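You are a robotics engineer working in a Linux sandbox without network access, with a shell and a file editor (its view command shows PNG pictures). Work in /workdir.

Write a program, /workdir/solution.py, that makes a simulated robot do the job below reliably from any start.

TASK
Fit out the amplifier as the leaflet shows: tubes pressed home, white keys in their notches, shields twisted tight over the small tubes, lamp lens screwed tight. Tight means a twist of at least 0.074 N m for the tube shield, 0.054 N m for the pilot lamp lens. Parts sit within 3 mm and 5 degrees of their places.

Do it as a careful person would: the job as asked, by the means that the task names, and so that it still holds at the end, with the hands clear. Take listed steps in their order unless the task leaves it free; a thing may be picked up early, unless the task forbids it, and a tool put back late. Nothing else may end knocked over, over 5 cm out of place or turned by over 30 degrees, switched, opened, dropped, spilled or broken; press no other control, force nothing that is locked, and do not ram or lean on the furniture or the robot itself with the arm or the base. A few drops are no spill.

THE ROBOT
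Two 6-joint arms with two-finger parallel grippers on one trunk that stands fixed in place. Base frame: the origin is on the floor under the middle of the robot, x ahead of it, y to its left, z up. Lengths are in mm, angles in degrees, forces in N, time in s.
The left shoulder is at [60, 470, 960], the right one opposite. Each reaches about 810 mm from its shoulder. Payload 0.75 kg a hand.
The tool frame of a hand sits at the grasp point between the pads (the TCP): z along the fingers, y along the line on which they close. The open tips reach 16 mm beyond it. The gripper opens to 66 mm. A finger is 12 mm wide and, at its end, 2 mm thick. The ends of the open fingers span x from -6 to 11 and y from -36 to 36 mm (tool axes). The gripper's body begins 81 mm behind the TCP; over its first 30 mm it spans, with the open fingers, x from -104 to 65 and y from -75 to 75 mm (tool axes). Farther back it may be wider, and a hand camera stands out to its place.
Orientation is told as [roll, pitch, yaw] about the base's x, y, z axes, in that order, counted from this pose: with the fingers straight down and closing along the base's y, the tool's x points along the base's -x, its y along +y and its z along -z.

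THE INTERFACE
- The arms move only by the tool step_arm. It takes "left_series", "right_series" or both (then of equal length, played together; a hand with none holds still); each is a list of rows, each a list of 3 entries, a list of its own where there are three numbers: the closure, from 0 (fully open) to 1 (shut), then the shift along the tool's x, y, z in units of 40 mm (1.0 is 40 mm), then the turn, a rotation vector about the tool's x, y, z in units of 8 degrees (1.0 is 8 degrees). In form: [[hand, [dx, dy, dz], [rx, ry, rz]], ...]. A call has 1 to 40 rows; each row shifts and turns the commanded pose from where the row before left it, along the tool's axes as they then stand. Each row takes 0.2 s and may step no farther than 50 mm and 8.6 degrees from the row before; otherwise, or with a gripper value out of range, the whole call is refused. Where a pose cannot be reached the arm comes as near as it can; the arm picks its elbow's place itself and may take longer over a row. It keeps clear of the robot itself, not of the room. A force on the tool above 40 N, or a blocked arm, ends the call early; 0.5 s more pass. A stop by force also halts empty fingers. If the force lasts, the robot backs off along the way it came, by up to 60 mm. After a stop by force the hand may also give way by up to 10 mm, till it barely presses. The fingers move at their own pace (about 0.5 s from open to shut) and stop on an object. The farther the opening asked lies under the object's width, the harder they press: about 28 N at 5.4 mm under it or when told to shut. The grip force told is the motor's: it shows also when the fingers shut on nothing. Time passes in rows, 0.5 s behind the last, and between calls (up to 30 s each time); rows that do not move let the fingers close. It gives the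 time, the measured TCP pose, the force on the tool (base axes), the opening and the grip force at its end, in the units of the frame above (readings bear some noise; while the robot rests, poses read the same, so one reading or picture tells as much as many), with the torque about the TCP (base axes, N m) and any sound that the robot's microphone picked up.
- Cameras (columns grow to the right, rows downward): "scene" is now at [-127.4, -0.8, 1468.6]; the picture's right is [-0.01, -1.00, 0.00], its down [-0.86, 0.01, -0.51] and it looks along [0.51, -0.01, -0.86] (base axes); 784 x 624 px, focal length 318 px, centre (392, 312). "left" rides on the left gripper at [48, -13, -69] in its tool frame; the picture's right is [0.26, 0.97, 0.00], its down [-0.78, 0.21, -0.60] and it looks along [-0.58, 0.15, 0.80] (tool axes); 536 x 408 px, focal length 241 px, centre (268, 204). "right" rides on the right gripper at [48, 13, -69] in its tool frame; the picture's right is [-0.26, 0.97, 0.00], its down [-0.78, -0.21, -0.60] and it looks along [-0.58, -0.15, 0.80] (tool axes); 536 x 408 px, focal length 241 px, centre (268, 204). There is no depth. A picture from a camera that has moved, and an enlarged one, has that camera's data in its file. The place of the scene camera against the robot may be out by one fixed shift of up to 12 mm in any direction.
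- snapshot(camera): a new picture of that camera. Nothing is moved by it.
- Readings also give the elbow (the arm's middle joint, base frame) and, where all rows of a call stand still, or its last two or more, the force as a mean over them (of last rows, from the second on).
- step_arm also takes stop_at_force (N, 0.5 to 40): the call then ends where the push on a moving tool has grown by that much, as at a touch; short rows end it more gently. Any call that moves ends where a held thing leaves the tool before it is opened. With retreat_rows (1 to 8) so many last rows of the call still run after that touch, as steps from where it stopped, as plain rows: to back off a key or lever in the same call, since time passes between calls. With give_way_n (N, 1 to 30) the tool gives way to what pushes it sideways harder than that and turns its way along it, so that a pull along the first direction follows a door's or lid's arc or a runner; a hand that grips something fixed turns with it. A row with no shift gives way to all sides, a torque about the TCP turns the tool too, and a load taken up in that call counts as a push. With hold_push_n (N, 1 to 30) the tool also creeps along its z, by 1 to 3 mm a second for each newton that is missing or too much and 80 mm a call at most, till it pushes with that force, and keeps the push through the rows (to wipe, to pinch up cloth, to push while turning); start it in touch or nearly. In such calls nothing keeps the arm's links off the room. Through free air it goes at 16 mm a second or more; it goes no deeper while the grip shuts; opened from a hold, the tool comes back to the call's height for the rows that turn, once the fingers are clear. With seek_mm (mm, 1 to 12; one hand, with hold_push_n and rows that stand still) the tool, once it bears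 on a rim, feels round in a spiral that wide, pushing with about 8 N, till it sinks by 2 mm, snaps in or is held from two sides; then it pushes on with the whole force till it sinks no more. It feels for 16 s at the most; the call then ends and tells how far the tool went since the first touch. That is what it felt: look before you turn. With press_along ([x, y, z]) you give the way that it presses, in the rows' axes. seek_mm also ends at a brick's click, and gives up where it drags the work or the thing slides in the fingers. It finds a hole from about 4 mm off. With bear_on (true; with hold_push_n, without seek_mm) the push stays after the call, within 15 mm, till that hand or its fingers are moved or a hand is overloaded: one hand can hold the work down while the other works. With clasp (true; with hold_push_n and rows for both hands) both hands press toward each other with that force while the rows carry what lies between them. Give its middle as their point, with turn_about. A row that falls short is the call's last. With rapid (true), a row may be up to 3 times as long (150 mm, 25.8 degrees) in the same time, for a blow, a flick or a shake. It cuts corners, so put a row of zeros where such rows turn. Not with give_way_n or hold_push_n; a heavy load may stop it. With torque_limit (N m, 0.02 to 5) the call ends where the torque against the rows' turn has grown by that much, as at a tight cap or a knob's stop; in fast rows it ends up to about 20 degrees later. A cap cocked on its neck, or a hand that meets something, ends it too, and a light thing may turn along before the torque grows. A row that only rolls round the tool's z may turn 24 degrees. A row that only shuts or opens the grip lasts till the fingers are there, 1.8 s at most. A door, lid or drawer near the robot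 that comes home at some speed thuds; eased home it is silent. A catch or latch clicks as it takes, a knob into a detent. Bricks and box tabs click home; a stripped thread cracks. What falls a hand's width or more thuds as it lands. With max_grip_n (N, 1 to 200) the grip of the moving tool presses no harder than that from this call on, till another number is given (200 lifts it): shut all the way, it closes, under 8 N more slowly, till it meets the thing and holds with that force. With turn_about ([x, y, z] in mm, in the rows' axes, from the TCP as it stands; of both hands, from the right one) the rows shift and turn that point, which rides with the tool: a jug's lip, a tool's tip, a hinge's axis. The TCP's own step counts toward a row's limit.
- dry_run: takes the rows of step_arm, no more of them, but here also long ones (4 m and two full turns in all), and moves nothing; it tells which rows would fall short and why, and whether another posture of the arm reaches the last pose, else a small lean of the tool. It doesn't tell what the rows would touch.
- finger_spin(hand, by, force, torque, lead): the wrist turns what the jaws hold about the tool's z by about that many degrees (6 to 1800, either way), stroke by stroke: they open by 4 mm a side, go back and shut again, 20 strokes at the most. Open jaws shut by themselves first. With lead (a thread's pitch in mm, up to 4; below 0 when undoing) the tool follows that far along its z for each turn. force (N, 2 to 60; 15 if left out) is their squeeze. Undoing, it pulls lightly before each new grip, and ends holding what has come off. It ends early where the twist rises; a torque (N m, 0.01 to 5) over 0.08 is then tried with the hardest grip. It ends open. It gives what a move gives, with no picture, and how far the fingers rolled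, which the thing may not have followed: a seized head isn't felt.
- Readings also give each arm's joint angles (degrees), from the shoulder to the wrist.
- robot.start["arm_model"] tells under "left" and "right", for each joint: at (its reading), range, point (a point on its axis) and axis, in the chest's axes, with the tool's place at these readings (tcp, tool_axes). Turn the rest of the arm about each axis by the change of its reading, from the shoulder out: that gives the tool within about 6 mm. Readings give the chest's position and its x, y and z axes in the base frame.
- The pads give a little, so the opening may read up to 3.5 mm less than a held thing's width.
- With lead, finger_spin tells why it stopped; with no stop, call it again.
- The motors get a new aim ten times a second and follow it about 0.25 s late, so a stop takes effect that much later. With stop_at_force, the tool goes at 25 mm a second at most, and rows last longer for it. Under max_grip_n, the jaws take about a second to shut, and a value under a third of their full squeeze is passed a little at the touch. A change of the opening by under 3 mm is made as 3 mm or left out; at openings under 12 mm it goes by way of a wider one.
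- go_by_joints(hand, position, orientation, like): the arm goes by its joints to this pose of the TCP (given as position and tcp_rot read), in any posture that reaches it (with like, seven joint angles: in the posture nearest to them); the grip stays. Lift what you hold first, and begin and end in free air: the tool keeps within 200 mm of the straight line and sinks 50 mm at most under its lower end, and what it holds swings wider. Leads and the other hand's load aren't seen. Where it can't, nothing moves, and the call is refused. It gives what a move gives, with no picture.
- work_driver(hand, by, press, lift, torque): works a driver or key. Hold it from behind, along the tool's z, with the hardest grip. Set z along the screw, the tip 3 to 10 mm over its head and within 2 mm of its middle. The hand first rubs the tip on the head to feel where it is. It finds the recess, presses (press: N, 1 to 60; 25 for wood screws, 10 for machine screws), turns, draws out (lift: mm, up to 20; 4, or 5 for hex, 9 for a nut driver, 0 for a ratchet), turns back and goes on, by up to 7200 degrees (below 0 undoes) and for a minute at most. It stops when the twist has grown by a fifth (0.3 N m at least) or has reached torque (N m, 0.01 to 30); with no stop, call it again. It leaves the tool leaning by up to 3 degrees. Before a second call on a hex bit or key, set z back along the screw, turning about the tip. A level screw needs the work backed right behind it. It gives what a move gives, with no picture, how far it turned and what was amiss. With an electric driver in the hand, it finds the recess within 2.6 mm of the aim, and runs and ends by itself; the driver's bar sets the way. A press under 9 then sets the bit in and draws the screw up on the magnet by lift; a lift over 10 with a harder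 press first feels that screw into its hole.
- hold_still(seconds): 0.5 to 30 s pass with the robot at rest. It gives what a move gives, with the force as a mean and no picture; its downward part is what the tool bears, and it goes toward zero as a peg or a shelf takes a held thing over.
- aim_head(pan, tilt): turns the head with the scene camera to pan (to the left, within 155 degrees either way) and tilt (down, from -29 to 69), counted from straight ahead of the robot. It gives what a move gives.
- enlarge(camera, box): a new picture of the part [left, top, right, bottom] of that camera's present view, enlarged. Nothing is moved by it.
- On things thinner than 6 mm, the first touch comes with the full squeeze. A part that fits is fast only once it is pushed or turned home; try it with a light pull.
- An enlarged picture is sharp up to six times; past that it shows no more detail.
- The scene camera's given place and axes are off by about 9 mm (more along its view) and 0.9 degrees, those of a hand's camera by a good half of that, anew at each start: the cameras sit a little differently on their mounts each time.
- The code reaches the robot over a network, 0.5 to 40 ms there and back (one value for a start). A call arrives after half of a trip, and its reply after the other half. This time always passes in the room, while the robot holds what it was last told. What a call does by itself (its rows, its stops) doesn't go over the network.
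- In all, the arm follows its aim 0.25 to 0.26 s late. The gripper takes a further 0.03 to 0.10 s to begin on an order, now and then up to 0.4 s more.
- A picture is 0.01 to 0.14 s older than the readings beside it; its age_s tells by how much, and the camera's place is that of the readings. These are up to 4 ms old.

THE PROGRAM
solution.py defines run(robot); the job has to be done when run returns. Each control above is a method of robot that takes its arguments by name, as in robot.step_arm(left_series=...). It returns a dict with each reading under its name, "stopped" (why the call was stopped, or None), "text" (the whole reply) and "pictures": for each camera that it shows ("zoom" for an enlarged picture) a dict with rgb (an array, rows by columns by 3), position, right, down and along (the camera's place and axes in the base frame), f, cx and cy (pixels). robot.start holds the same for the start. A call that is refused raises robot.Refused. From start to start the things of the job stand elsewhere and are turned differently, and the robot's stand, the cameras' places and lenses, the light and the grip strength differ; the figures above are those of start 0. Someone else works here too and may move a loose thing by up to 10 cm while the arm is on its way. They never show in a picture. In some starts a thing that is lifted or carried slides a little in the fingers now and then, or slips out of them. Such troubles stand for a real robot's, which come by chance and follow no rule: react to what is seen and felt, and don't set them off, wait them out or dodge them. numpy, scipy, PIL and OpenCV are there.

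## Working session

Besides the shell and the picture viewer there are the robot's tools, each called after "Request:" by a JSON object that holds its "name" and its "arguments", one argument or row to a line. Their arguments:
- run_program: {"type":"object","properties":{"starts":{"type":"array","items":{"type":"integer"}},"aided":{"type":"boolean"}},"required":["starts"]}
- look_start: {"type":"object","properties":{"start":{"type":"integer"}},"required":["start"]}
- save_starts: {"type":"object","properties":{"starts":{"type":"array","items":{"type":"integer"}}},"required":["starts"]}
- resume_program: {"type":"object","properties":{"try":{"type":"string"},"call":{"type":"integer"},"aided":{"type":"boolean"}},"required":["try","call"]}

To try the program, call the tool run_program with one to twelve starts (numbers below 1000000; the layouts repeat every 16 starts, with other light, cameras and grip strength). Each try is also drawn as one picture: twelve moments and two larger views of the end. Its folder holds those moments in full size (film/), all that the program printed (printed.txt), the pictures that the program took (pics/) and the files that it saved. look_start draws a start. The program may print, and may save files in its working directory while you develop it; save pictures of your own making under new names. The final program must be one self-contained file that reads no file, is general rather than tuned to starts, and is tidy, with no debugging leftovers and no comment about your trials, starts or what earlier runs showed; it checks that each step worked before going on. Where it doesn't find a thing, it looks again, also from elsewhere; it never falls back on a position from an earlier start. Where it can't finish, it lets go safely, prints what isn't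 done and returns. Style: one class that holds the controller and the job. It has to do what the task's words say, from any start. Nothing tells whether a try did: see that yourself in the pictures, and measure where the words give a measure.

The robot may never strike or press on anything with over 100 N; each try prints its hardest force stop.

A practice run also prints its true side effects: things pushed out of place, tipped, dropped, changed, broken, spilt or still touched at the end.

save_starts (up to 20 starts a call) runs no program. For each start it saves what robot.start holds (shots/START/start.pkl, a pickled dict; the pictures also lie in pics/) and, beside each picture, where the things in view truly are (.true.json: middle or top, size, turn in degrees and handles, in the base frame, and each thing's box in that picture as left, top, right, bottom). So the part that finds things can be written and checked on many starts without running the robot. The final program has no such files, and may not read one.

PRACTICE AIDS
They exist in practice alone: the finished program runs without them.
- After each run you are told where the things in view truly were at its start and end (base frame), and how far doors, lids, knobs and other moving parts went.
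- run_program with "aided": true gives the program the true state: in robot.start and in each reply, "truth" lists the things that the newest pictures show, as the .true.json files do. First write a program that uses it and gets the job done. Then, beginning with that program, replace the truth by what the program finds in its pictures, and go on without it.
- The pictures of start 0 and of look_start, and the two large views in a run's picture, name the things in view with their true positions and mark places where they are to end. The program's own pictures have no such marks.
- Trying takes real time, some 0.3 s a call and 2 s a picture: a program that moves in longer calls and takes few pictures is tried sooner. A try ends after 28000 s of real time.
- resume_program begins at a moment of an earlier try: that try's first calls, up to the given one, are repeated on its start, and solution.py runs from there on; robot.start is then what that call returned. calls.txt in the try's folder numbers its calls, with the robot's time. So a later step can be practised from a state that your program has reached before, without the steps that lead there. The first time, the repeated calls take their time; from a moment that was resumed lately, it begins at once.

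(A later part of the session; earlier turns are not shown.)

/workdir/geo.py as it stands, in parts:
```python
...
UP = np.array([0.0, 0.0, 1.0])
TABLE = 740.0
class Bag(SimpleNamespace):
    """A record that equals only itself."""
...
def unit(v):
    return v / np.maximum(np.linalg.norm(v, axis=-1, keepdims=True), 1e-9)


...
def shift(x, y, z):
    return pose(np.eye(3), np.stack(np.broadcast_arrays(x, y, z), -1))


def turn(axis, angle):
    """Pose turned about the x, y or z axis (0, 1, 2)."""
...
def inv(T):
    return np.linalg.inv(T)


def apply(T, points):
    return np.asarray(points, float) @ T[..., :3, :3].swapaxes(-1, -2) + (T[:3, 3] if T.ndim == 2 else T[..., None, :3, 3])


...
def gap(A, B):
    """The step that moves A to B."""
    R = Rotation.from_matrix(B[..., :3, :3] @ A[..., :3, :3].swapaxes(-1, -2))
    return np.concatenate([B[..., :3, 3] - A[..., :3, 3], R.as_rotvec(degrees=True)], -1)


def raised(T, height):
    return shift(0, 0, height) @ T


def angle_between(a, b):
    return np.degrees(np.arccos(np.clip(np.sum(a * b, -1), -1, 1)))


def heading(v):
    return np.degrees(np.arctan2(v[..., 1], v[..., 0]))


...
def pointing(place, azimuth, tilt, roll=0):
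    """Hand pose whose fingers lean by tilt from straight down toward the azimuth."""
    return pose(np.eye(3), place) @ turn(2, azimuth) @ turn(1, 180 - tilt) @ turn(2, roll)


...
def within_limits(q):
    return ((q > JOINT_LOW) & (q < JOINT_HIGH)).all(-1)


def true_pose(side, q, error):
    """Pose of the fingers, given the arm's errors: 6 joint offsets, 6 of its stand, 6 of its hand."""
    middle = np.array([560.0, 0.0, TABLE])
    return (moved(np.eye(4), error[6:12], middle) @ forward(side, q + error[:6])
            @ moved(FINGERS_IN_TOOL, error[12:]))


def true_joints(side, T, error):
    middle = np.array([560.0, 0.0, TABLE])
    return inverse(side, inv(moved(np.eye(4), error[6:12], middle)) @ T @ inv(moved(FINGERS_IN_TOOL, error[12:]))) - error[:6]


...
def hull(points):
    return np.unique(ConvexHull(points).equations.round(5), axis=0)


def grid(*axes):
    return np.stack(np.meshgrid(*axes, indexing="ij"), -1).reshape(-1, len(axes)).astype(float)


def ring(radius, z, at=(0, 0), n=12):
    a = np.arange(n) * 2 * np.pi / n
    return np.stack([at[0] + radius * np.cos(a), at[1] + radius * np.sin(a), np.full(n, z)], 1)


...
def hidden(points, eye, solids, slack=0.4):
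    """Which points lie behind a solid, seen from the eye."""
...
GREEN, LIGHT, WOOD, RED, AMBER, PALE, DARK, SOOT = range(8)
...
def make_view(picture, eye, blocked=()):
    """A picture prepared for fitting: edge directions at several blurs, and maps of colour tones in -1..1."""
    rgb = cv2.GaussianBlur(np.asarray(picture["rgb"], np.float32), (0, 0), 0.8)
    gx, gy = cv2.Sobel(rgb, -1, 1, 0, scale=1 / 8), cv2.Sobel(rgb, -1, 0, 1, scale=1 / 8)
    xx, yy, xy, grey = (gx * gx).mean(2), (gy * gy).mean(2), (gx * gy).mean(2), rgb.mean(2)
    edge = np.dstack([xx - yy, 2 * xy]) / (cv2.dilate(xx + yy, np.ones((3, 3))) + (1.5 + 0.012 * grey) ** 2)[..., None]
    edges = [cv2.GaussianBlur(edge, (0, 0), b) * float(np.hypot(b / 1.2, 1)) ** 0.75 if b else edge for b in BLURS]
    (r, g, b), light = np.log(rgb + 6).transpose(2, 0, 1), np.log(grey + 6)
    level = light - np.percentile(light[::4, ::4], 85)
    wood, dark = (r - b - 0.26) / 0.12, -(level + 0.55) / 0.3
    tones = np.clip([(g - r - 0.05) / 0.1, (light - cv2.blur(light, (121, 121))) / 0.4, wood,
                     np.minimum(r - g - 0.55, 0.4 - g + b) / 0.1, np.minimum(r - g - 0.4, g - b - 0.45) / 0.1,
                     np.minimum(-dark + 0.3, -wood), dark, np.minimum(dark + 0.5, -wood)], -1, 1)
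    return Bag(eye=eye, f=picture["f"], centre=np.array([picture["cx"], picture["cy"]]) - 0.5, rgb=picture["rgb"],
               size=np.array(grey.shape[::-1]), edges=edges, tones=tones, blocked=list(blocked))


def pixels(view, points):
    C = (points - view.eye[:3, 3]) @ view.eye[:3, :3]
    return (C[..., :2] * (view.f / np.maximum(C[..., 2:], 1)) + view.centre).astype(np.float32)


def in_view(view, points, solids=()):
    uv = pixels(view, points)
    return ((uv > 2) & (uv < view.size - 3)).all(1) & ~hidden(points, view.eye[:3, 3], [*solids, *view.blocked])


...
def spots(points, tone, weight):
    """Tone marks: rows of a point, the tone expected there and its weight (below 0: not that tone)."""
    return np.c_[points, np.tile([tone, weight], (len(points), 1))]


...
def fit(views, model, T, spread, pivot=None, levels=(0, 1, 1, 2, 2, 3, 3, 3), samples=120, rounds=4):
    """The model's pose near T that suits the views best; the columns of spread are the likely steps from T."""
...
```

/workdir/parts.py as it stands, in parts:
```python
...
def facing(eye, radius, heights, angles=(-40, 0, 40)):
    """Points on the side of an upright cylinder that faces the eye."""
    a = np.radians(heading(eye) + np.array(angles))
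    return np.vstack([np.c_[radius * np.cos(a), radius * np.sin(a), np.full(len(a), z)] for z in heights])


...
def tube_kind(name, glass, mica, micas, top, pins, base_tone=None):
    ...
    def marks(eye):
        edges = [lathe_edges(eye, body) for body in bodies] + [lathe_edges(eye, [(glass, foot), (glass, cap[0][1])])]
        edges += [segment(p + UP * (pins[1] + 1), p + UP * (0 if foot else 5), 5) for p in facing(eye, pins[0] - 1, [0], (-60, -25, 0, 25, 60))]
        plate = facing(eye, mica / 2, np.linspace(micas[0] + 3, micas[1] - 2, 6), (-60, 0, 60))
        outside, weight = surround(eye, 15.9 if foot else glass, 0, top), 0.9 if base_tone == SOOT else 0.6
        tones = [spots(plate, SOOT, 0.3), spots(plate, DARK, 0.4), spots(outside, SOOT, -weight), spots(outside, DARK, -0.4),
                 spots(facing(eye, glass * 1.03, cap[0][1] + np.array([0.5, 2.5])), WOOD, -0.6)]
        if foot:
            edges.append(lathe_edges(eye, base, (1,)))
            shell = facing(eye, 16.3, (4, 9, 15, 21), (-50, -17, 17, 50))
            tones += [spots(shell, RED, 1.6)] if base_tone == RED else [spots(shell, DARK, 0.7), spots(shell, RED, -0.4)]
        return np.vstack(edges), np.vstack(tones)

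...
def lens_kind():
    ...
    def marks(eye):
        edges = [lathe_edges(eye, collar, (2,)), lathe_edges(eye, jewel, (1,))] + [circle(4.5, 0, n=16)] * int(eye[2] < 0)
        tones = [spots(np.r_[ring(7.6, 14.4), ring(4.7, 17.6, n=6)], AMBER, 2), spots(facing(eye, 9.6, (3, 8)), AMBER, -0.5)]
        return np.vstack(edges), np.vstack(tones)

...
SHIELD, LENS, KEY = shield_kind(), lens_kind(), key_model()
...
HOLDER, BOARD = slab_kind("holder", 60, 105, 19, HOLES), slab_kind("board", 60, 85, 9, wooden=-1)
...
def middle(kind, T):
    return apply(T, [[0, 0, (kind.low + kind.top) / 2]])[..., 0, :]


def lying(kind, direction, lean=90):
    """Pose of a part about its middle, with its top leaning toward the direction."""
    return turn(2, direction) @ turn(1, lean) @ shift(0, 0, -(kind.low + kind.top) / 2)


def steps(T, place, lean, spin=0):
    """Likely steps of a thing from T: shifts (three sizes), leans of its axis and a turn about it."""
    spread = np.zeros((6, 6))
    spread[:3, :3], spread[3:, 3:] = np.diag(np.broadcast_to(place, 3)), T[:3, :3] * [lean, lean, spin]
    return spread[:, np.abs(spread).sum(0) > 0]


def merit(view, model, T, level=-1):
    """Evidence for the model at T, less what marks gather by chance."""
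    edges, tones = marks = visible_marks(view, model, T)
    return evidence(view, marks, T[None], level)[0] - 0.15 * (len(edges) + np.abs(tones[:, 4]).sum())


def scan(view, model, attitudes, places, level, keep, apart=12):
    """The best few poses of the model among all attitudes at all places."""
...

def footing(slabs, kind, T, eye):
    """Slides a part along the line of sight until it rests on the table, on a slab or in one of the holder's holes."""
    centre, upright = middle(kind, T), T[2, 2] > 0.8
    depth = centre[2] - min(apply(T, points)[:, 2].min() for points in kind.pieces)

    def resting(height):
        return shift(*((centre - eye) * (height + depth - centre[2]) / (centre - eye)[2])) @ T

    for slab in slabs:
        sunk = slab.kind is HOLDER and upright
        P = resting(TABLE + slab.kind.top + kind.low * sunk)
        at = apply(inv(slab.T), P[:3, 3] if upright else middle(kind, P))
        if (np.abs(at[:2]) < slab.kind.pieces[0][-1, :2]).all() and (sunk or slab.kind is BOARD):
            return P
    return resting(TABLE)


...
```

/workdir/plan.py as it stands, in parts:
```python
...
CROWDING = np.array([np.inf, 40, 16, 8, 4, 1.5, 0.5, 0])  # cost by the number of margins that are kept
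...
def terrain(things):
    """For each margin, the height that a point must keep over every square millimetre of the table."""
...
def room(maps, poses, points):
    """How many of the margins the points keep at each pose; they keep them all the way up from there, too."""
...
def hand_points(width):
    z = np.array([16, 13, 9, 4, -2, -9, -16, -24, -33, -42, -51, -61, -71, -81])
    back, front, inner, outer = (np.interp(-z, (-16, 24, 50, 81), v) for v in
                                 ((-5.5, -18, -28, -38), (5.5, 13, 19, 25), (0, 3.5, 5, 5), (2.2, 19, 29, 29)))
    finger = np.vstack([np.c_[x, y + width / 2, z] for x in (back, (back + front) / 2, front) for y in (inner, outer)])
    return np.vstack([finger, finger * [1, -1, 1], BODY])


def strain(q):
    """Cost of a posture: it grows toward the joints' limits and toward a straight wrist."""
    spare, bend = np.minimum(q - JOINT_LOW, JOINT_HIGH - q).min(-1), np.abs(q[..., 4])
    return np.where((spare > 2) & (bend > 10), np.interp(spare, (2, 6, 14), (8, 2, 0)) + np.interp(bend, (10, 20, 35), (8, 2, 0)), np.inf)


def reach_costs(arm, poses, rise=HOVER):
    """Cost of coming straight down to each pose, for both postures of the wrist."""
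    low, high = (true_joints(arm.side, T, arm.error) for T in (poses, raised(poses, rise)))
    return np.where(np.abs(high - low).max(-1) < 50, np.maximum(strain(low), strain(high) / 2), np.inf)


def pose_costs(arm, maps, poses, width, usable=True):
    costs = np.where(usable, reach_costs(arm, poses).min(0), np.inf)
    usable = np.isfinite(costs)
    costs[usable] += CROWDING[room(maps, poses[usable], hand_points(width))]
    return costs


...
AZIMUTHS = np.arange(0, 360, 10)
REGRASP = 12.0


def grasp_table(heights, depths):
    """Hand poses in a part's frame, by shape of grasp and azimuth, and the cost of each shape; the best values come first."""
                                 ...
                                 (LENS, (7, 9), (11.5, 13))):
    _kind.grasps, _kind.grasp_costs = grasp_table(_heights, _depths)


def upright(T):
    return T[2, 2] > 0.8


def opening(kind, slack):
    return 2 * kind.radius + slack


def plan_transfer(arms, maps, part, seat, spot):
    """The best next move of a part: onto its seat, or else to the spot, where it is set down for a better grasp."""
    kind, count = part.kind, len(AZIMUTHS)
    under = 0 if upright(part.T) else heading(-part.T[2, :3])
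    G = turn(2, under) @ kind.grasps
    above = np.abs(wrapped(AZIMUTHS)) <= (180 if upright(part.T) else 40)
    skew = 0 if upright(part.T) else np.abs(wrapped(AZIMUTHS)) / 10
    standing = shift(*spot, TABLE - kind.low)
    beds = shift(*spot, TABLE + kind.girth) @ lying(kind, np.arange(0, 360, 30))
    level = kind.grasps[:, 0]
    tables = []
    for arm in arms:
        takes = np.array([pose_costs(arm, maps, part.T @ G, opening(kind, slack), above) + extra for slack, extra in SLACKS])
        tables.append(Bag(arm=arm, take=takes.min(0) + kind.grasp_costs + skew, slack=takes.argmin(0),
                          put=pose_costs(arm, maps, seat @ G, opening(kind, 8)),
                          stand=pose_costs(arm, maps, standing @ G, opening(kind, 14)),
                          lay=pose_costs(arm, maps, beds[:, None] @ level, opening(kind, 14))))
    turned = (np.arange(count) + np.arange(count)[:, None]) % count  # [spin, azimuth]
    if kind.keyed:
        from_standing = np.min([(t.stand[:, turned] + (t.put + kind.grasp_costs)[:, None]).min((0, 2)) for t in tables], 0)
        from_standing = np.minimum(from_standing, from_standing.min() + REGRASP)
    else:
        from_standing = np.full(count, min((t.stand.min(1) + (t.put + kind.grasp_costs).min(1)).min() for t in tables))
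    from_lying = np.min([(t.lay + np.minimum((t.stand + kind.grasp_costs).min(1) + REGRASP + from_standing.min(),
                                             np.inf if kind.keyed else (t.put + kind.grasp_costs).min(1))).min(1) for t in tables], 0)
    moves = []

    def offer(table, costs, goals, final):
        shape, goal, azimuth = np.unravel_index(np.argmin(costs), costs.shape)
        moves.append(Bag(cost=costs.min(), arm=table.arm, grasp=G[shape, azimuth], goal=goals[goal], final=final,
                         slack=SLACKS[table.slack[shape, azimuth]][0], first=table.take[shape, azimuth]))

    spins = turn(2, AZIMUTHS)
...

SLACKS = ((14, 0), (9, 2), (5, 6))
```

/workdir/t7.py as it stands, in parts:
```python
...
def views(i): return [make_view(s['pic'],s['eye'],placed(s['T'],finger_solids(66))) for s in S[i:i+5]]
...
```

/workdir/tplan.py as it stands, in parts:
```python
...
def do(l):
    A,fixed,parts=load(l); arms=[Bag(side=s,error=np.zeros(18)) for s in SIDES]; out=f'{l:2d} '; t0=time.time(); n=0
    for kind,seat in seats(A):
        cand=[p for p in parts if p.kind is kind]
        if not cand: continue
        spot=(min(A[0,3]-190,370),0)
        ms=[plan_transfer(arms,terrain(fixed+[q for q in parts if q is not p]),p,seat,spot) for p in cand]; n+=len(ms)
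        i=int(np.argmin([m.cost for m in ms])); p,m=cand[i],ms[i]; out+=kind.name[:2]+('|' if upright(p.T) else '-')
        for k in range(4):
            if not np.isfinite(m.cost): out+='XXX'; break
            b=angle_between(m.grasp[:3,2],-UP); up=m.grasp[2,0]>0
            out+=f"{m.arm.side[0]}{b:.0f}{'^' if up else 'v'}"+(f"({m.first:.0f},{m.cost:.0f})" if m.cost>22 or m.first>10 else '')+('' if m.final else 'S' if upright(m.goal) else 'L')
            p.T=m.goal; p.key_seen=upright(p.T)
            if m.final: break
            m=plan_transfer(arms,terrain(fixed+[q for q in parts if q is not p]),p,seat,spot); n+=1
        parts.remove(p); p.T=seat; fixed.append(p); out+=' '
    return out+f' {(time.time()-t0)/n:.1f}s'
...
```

```bash
cd /workdir && python - <<'E'
s=open('geo.py').read()
s=s.replace('''np.minimum(-dark + 0.3, -wood), dark, np.minimum(dark + 0.5, -wood)], -1, 1)
''','''np.minimum(-dark + 0.3, -wood), dark, np.minimum(dark + 0.5, -wood)], -1, 1)
    tones[[RED, AMBER]] = tones[[RED, AMBER]].clip(0)
''')
open('geo.py','w').write(s)
s=open('parts.py').read()
s=s[:s.index('def footing(')]
s=s.replace("spots(shell, RED, 1.6)] if base_tone == RED else [spots(shell, DARK, 0.7), spots(shell, RED, -0.4)]","spots(shell, RED, 2.5)] if base_tone == RED else [spots(shell, DARK, 0.7), spots(shell, RED, -2)]")
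s=s.replace("spots(facing(eye, 9.6, (3, 8)), AMBER, -0.5)]","spots(facing(eye, 9.6, (3, 8)), AMBER, -1)]")
s+='''def upright(T):
    return T[2, 2] > 0.8


def lowest(kind, T):
    return apply(T, np.vstack(kind.pieces))[:, 2].min()


def footing(slabs, kind, T, eye, floor):
    """Slides a part along the line of sight until it rests on the floor, on the board or in one of the holder's holes."""
    centre = middle(kind, T)

    def resting(height):
        return shift(*((centre - eye) * (height - lowest(kind, T)) / (centre - eye)[2])) @ T

    for slab in slabs:
        sunk = slab.kind is HOLDER and upright(T)
        P = resting(TABLE + slab.kind.top + kind.low * sunk)
        at = apply(inv(slab.T), middle(kind, P))
        if floor == TABLE and (np.abs(at[:2]) < slab.kind.pieces[0][-1, :2]).all() and (sunk or slab.kind is BOARD):
            return P
    return resting(floor)


def guess_parts(view, kind, area, slabs, floor, keep):
    """Likely poses of a kind in one view; the area lists places (x, y) over a floor of that height."""
    eye, found = view.eye[:3, 3], []
    scale = view.f / np.linalg.norm(eye - [*area.mean(0), floor])
    tone = view.tones[AMBER if kind is LENS else PALE if kind is SHIELD else DARK]
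    near, far, slack = (np.ones((2 * int(mm * scale) + 1,) * 2, np.uint8) for mm in (2 if kind is LENS else 4, 22, 7))
    cue = cv2.dilate(cv2.morphologyEx(cv2.blur(tone, near.shape), cv2.MORPH_TOPHAT, far), slack)
    around = np.arange(0, 360, 30 if kind is LENS else 10)
    standing = lying(kind, np.r_[0, around[::6]], np.r_[0, 0 * around[::6] + 25])
    for height, attitudes in ((kind.girth + 3, lying(kind, around)), ((kind.top - kind.low) / 2 + 6, standing)):
        places = np.c_[area, np.full(len(area), floor + height)]
        places = places[in_view(view, places)]
        u, v = pixels(view, places).astype(int).T
        places = places[cue[v, u] > 0.3]
        if len(places):
            found += scan(view, kind, attitudes, places, int(scale < 2), keep)
    found = [fit([view], kind, T, steps(T, (2.5, 2.5, 0), 6), middle(kind, T), (1, 2, 2), 60, 3).T for T in found]
    return [Bag(kind=kind, T=footing(slabs, kind, T, eye, floor)) for T in found]


def promising_places(view, kinds, area, slabs, floor):
    """Middles of what may be parts of these kinds, the likeliest first."""
    guesses = [g for kind in set(kinds) for g in guess_parts(view, kind, area, slabs, floor, 4 + 3 * kinds.count(kind))]
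    view, places = Bag(**{**vars(view), "blocked": list(view.blocked)}), []
    while guesses and len(places) < 2 * len(kinds) + 2:
        merits = [merit(view, g.kind, g.T) for g in guesses]
        if max(merits) < 10:
            break
        best = guesses.pop(int(np.argmax(merits)))
        places.append(middle(best.kind, best.T))
        outline = apply(best.T, np.vstack(best.kind.pieces))
        view.blocked.append(hull(np.r_[outline, (outline + view.eye[:3, 3]) / 2]))
    return places


def end_for_end(kind, T):
    return T @ shift(0, 0, kind.low + kind.top) @ turn(0, 180)


def identify(views, kinds, place, slabs, floor):
    """The part that close views show near the place, with the merit and the match of its fit."""
    area = place[:2] + grid(*[np.arange(-27, 28, 3)] * 2)

    def refined(kind, T, samples):
        found = fit(views, kind, T, steps(T, (2, 2, 3), 4), middle(kind, T), (0, 1, 2, 3), samples, 3)
        return Bag(kind=kind, T=found.T, match=found.match, merit=sum(merit(view, kind, found.T) for view in views))

    guesses = [g for kind in set(kinds) for view in views[-2:] for g in guess_parts(view, kind, area, slabs, floor, 2)]
    guesses.sort(key=lambda g: -sum(merit(view, g.kind, g.T, 1) for view in views))
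    fits = sorted((refined(g.kind, g.T, 60) for g in guesses[:8]), key=lambda f: -f.merit)
    if not fits:
        return None
    best = fits[0]
    trials = [best.T] + [end_for_end(best.kind, best.T) @ shift(0, 0, z) for z in (-4, 0, 4) if not upright(best.T)]
    return max((refined(best.kind, T, 120) for T in trials), key=lambda f: f.merit)


def find_key(views, T):
    """The tube's pose turned to where its white key is seen, and the evidence for that."""
    turned = T @ turn(2, np.arange(0, 360, 4))
    T = max(turned, key=lambda P: sum(merit(view, KEY, P, 2) for view in views))
    T = fit(views, KEY, T, steps(T, 0.2, 0, 3), levels=(2, 3, 3), samples=48).T
    return T, sum(merit(view, KEY, T) for view in views)
'''
open('parts.py','w').write(s)
s=open('plan.py').read()
s=s.replace('''def upright(T):
    return T[2, 2] > 0.8


''','')
s=s.replace('''

SLACKS = ((14, 0), (9, 2), (5, 6))
''','')
s=s.replace("REGRASP = 12.0\n","REGRASP = 12.0\nSLACKS = ((14, 0), (9, 2), (5, 6))  # how much wider than the part the fingers open, and the cost of that\n")
s+='''

def plan_drag(arms, maps, part):
    """The best way to drag a lying part, cradled between the fingertips, to where the fingers have room beside it."""
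    kind, centre = part.kind, middle(part.kind, part.T)
    frame = part.T @ turn(2, heading(-part.T[2, :3]))
    ways = np.array([length * ring(1, 0, n=24) for length in (12, 20, 30, 45, 60, 80, 105, 130)]).reshape(-1, 3)
    along = np.linspace(0, 1, 9)[1:]
    core = np.vstack([ring(kind.radius - 3, z) for z in np.linspace(2, kind.top - 4, 9)] + [ring(3, kind.low + 3)])
    core = apply(raised(part.T, 2), core)
    ways = ways[[room(maps[:1], shift(*np.outer(along, way).T), core).all() for way in ways]]
    cradles = [frame @ pointing(UP * height, lean, tilt, 180) @ shift(0, 0, -16 - 0.7 * kind.radius / np.cos(np.radians(tilt - 90)))
               for height in kind.cradles for lean in (0, -15, 15, -30, 30) for tilt in (90, 70, 110, 50, 130)]
    ease = np.tile(np.add.outer([0, 2, 2, 6, 6], [0, 1, 1, 4, 4]).ravel(), len(kind.cradles))
    grasps = kind.grasps[::2, 0] @ np.eye(4)
    moves = []
    for arm in arms if len(ways) else ():
        start = pose_costs(arm, maps, np.array(cradles), CRADLE * kind.radius) + ease
        after = pose_costs(arm, maps, shift(*ways.T)[:, None] @ frame @ grasps, opening(kind, 14)) + kind.grasp_costs[::2, 0]
        after = np.sort(after, 1)[:, :6].mean(1) + np.linalg.norm(ways, axis=1) / 25 + 3 * np.abs(unit(ways) @ part.T[:3, 2])
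        for i in np.argsort(start)[:8]:
            for j in np.argsort(after)[:8]:
                swept = pose_costs(arm, maps, shift(*np.outer(along, ways[j]).T) @ cradles[i], CRADLE * kind.radius).max()
                moves.append(Bag(cost=max(start[i], swept + ease[i]) + after[j], arm=arm, start=cradles[i], way=ways[j]))
    return min(moves, key=lambda move: move.cost, default=Bag(cost=np.inf))


def plan_twist(arms, maps, part):
    """The hand poses of the best clockwise stroke round a part on its seat."""
    kind, best = part.kind, Bag(cost=np.inf)
    poses = part.T @ kind.grasps
    for arm in arms:
        costs = reach_costs(arm, poses)
        usable = np.isfinite(costs).any(0)
        costs[:, usable] += CROWDING[room(maps, poses[usable], hand_points(opening(kind, 10)))]
        q = true_joints(arm.side, poses, arm.error)
        costs[np.abs(q - np.roll(q, 1, 2)).max(-1) > 30] = np.inf
        worst = costs
        for length in range(1, 13):
            worst = np.maximum(worst, np.roll(costs, length, 2))
            total = worst + kind.grasp_costs + 40 / length
            posture, shape, first = np.unravel_index(np.argmin(total), total.shape)
            if total.min() < best.cost:
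                stroke = part.T @ turn(2, -np.arange(0, 10 * length + 1, 5)) @ kind.grasps[shape, first]
                best = Bag(cost=total.min(), arm=arm, stroke=stroke, posture=posture)
    return best


def plan_view(arm, maps, target, solids, q, earlier=(), distance=110):
    """Joint angles for a clear, steep view of the target that differs from the earlier ones (camera places)."""
    azimuth, tilt, roll = grid(range(0, 360, 15), range(0, 70, 15), (0, 180)).T
    poses = pointing(target, azimuth, tilt, roll) @ shift(0, 0, -distance)
    eyes, joints = (poses @ arm.mount)[:, :3, 3], true_joints(arm.side, poses, arm.error)
    costs = strain(joints) / 2 + np.abs(joints - q).max(-1) / 60 + np.abs(angle_between(unit(eyes - target), UP) - 27) / 5
    costs += 3 * CROWDING[room(maps, raised(poses, -25), hand_points(66))]
    costs += 30 * np.array([hidden(target + ring(22, 0), eye, solids).mean() for eye in eyes])
    for eye in earlier:
        costs += np.interp(angle_between(unit(eyes - target), unit(eye - target)), (0, 45), (25, 0))
    return joints[np.unravel_index(np.argmin(costs), costs.shape)] if np.isfinite(costs).any() else None


def plan_way(arm, maps, points, start, goal):
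    """Ways by the joints from start to goal, lifted at the shoulder by more or less; the best first."""
    ways = []
    for lift in (0, 5, 10, 16, 24, 34, 45):
        corners = np.array([start, start, goal, goal]) - np.outer([0, lift, lift, 0], np.eye(6)[1])
        if within_limits(corners[1:3]).all() or not lift:
            poses = true_pose(arm.side, np.vstack([np.linspace(a, b, n) for a, b, n in zip(corners, corners[1:], (15, 70, 15))]), arm.error)
            away = np.min([np.linalg.norm(gap(poses, end) * [1, 1, 1, 2, 2, 2], axis=1) for end in poses[[0, -1]]], 0)
            kept = room(maps, raised(poses, -np.minimum(away / 3, 35)), points)
            if kept.min() >= min(kept[0], kept[-1], 4):
                ways.append((CROWDING[kept.clip(1)].max() + lift / 50, corners[1:] if lift else corners[3:]))
    return [way for _, way in sorted(ways, key=lambda w: w[0])]
'''
s=s.replace("REGRASP = 12.0\n","REGRASP = 12.0\nCRADLE = 1.3  # opening of fingertips that rest on top of a lying part, in radii\n")
s=s.replace("    _kind.grasps, _kind.grasp_costs = grasp_table(_heights, _depths)\n","    _kind.grasps, _kind.grasp_costs = grasp_table(_heights, _depths)\n    _kind.cradles = [35] if _kind.keyed else [0.45 * _kind.top]\n")
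open('plan.py','w').write(s)
s=open('tplan.py').read()
s=s.replace('''        for k in range(4):
''','''        if m.first>12 and not upright(p.T):
            t1=time.time(); d=plan_drag(arms,terrain(fixed+[q for q in parts if q is not p]),p); out+=f'[{m.first:.0f} D{d.cost:.0f}'
            if np.isfinite(d.cost):
                out+=f' {np.linalg.norm(d.way):.0f}mm a{abs(unit(d.way)@p.T[:3,2]):.1f} t{angle_between(d.start[:3,2],-UP):.0f} {time.time()-t1:.0f}s'
                p.T=shift(*d.way)@p.T; m=plan_transfer(arms,terrain(fixed+[q for q in parts if q is not p]),p,seat,spot)
            out+=']'
        for k in range(4):
''')
s=s.replace('''        parts.remove(p); p.T=seat;''','''        if kind in (SHIELD,LENS):
            p.T=seat; w=plan_twist(arms,terrain([f for f in fixed if np.linalg.norm(f.T[:2,3]-seat[:2,3])>1]),p); out+=f'~{w.arm.side[0]}{len(w.stroke)*5-5}/{angle_between(w.stroke[0][:3,2],-UP):.0f}' if np.isfinite(w.cost) else '~XXX'
        parts.remove(p); p.T=seat;''')
open('tplan.py','w').write(s)
E
export OMP_NUM_THREADS=1 OPENBLAS_NUM_THREADS=1; time python tplan.py 2>&1 | tail -20 | sed 's/po|[^ ]* //g; s/re|[^ ]* //; s/sm|[^ ]* //g'
```

```text
 0 re-l50^Sr60^ sm-l40^ sm-l40^(11,11) sm-l50^(11,12) sh-r50^~l110/20 sh-r40^~r90/20 sh-[inf Dinf]XXX~r120/10 le-[inf D19 105mm a0.2 t24 0s]r80v(12,13)~r120/10  0.8s
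 1 po-l60^Sr30^ re-[inf D18 80mm a1.0 t16 0s]l60^Sr60^ sm-[22 D8 30mm a0.0 t6 0s]l30^ sm-[13 D23 60mm a0.3 t23 0s]l100v(13,28)Lr40^ sh-r50^~l110/20 sh-r40^~r90/20 sh-r90^(9,24)Lr50^~r120/10 le|r0v~r120/10  0.9s
 2 sm-l30^ sm-[inf D19 45mm a1.0 t17 0s]l40^ sh-r50^~l120/0 sh-r80^~l110/20 sh-r90v~r110/20 le|r0v~r120/10  0.8s
 3 sm-[16 D9 20mm a0.1 t16 0s]l40^ sm-[inf D22 45mm a1.0 t18 0s]l40^ sh-r50^Sl0^~l120/10 sh-r80^~l100/20 sh-[16 Dinf]r100^(16,38)Ll40^~l70/30 le|r20^~r80/20  0.8s
 4 sm-l50^ sm-[34 D10 20mm a0.1 t1 0s]l50^ sm-[inf D12 60mm a0.1 t4 0s]l40^ sh-r40^Sl10v~l120/10 sh-r70^~l100/20 sh-[14 D15 80mm a0.3 t21 0s]r70^~l60/30 le|r20^~r80/20  0.8s
 5 sm-l40^ sm-l40^ sh-r30^Sl0^~l120/0 sh-r100^Ll40^~l120/10 sh-[34 D26 130mm a1.0 t26 0s]r80^~l80/20 le|r30^~r90/30  0.8s
 6 re-[inf D18 105mm a1.0 t15 0s]l40^Sr60^ sm-l70^ sm-[16 D11 30mm a0.1 t2 0s]l50^ sm-[inf Dinf]XXX sh-r50^~l100/30 sh-r70^~r70/30 sh-[13 D14 105mm a0.1 t5 0s]r70^~r100/20 le|r0v~r120/10  0.8s
 7 re-[inf Dinf]XXX sm-l50^ sm-[37 D10 20mm a0.1 t1 0s]l60^ sh-r70^~l100/30 sh-r70^~r70/30 sh-[15 D24 60mm a0.1 t15 0s]r90v(19,21)~r100/20 le|r10v~r120/10  0.8s
 8 sm-l70^(10,28)Lr40^ sh-r50^~l80/40 sh-r70^~r60/40 sh-r30^~r90/30 le|r10^~r100/20  0.7s
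 9 sm-l30^ sm-[13 D10 20mm a0.0 t1 0s]l40^ sh-r70^~l120/0 sh-r40^~l110/20 sh-r60^~r110/20 le|r10v~r120/10  0.9s
10 po-l70v(11,23)Sr50^ sm-l40^ sm-[inf D18 80mm a0.1 t15 0s]l70^ sh-r50^~l120/0 sh-r70^~l110/20 sh-[inf D28 130mm a1.0 t39 0s]r60^~r110/20 le|r0v~r120/10  0.8s
11 re-[54 D15 20mm a0.2 t26 0s]l50^Sr60^ sm-l50^ sh-r40^~l110/20 sh-r50^~r90/20 sh-r90v~r120/10 le|r30^~r120/10  0.8s
12 po-[37 D10 30mm a0.1 t2 0s]l40^Sr40^ sh-r60^~l120/10 sh-r70^~l90/20 sh-r70^~r100/20 le|r0v~r120/10  0.9s
13 po-l60^Sl40^ po-[35 D16 130mm a1.0 t3 0s]l60^Sr50^ sm-l40^ sm-[23 D13 60mm a0.1 t3 0s]l70^ sm-[inf D12 45mm a0.0 t2 0s]l40^ sh-r50^~l120/0 sh-r70^~l110/20 sh-r70^~r110/20 le|r0v~r120/10  0.9s
15 po-l50^Sl40^ re-[65 Dinf]l100v(65,106)Lr50^Sr50^ sm-l70^ sm-l60^ sm-[28 D16 30mm a1.0 t15 0s]l40^ sh-r50^Sl0^~l120/10 sh-r70^~l100/20 sh-r80^~l70/30 le|r20^~r80/20  0.8s
real	2m4.944s
user	3m45.929s
sys	0m10.606s
```

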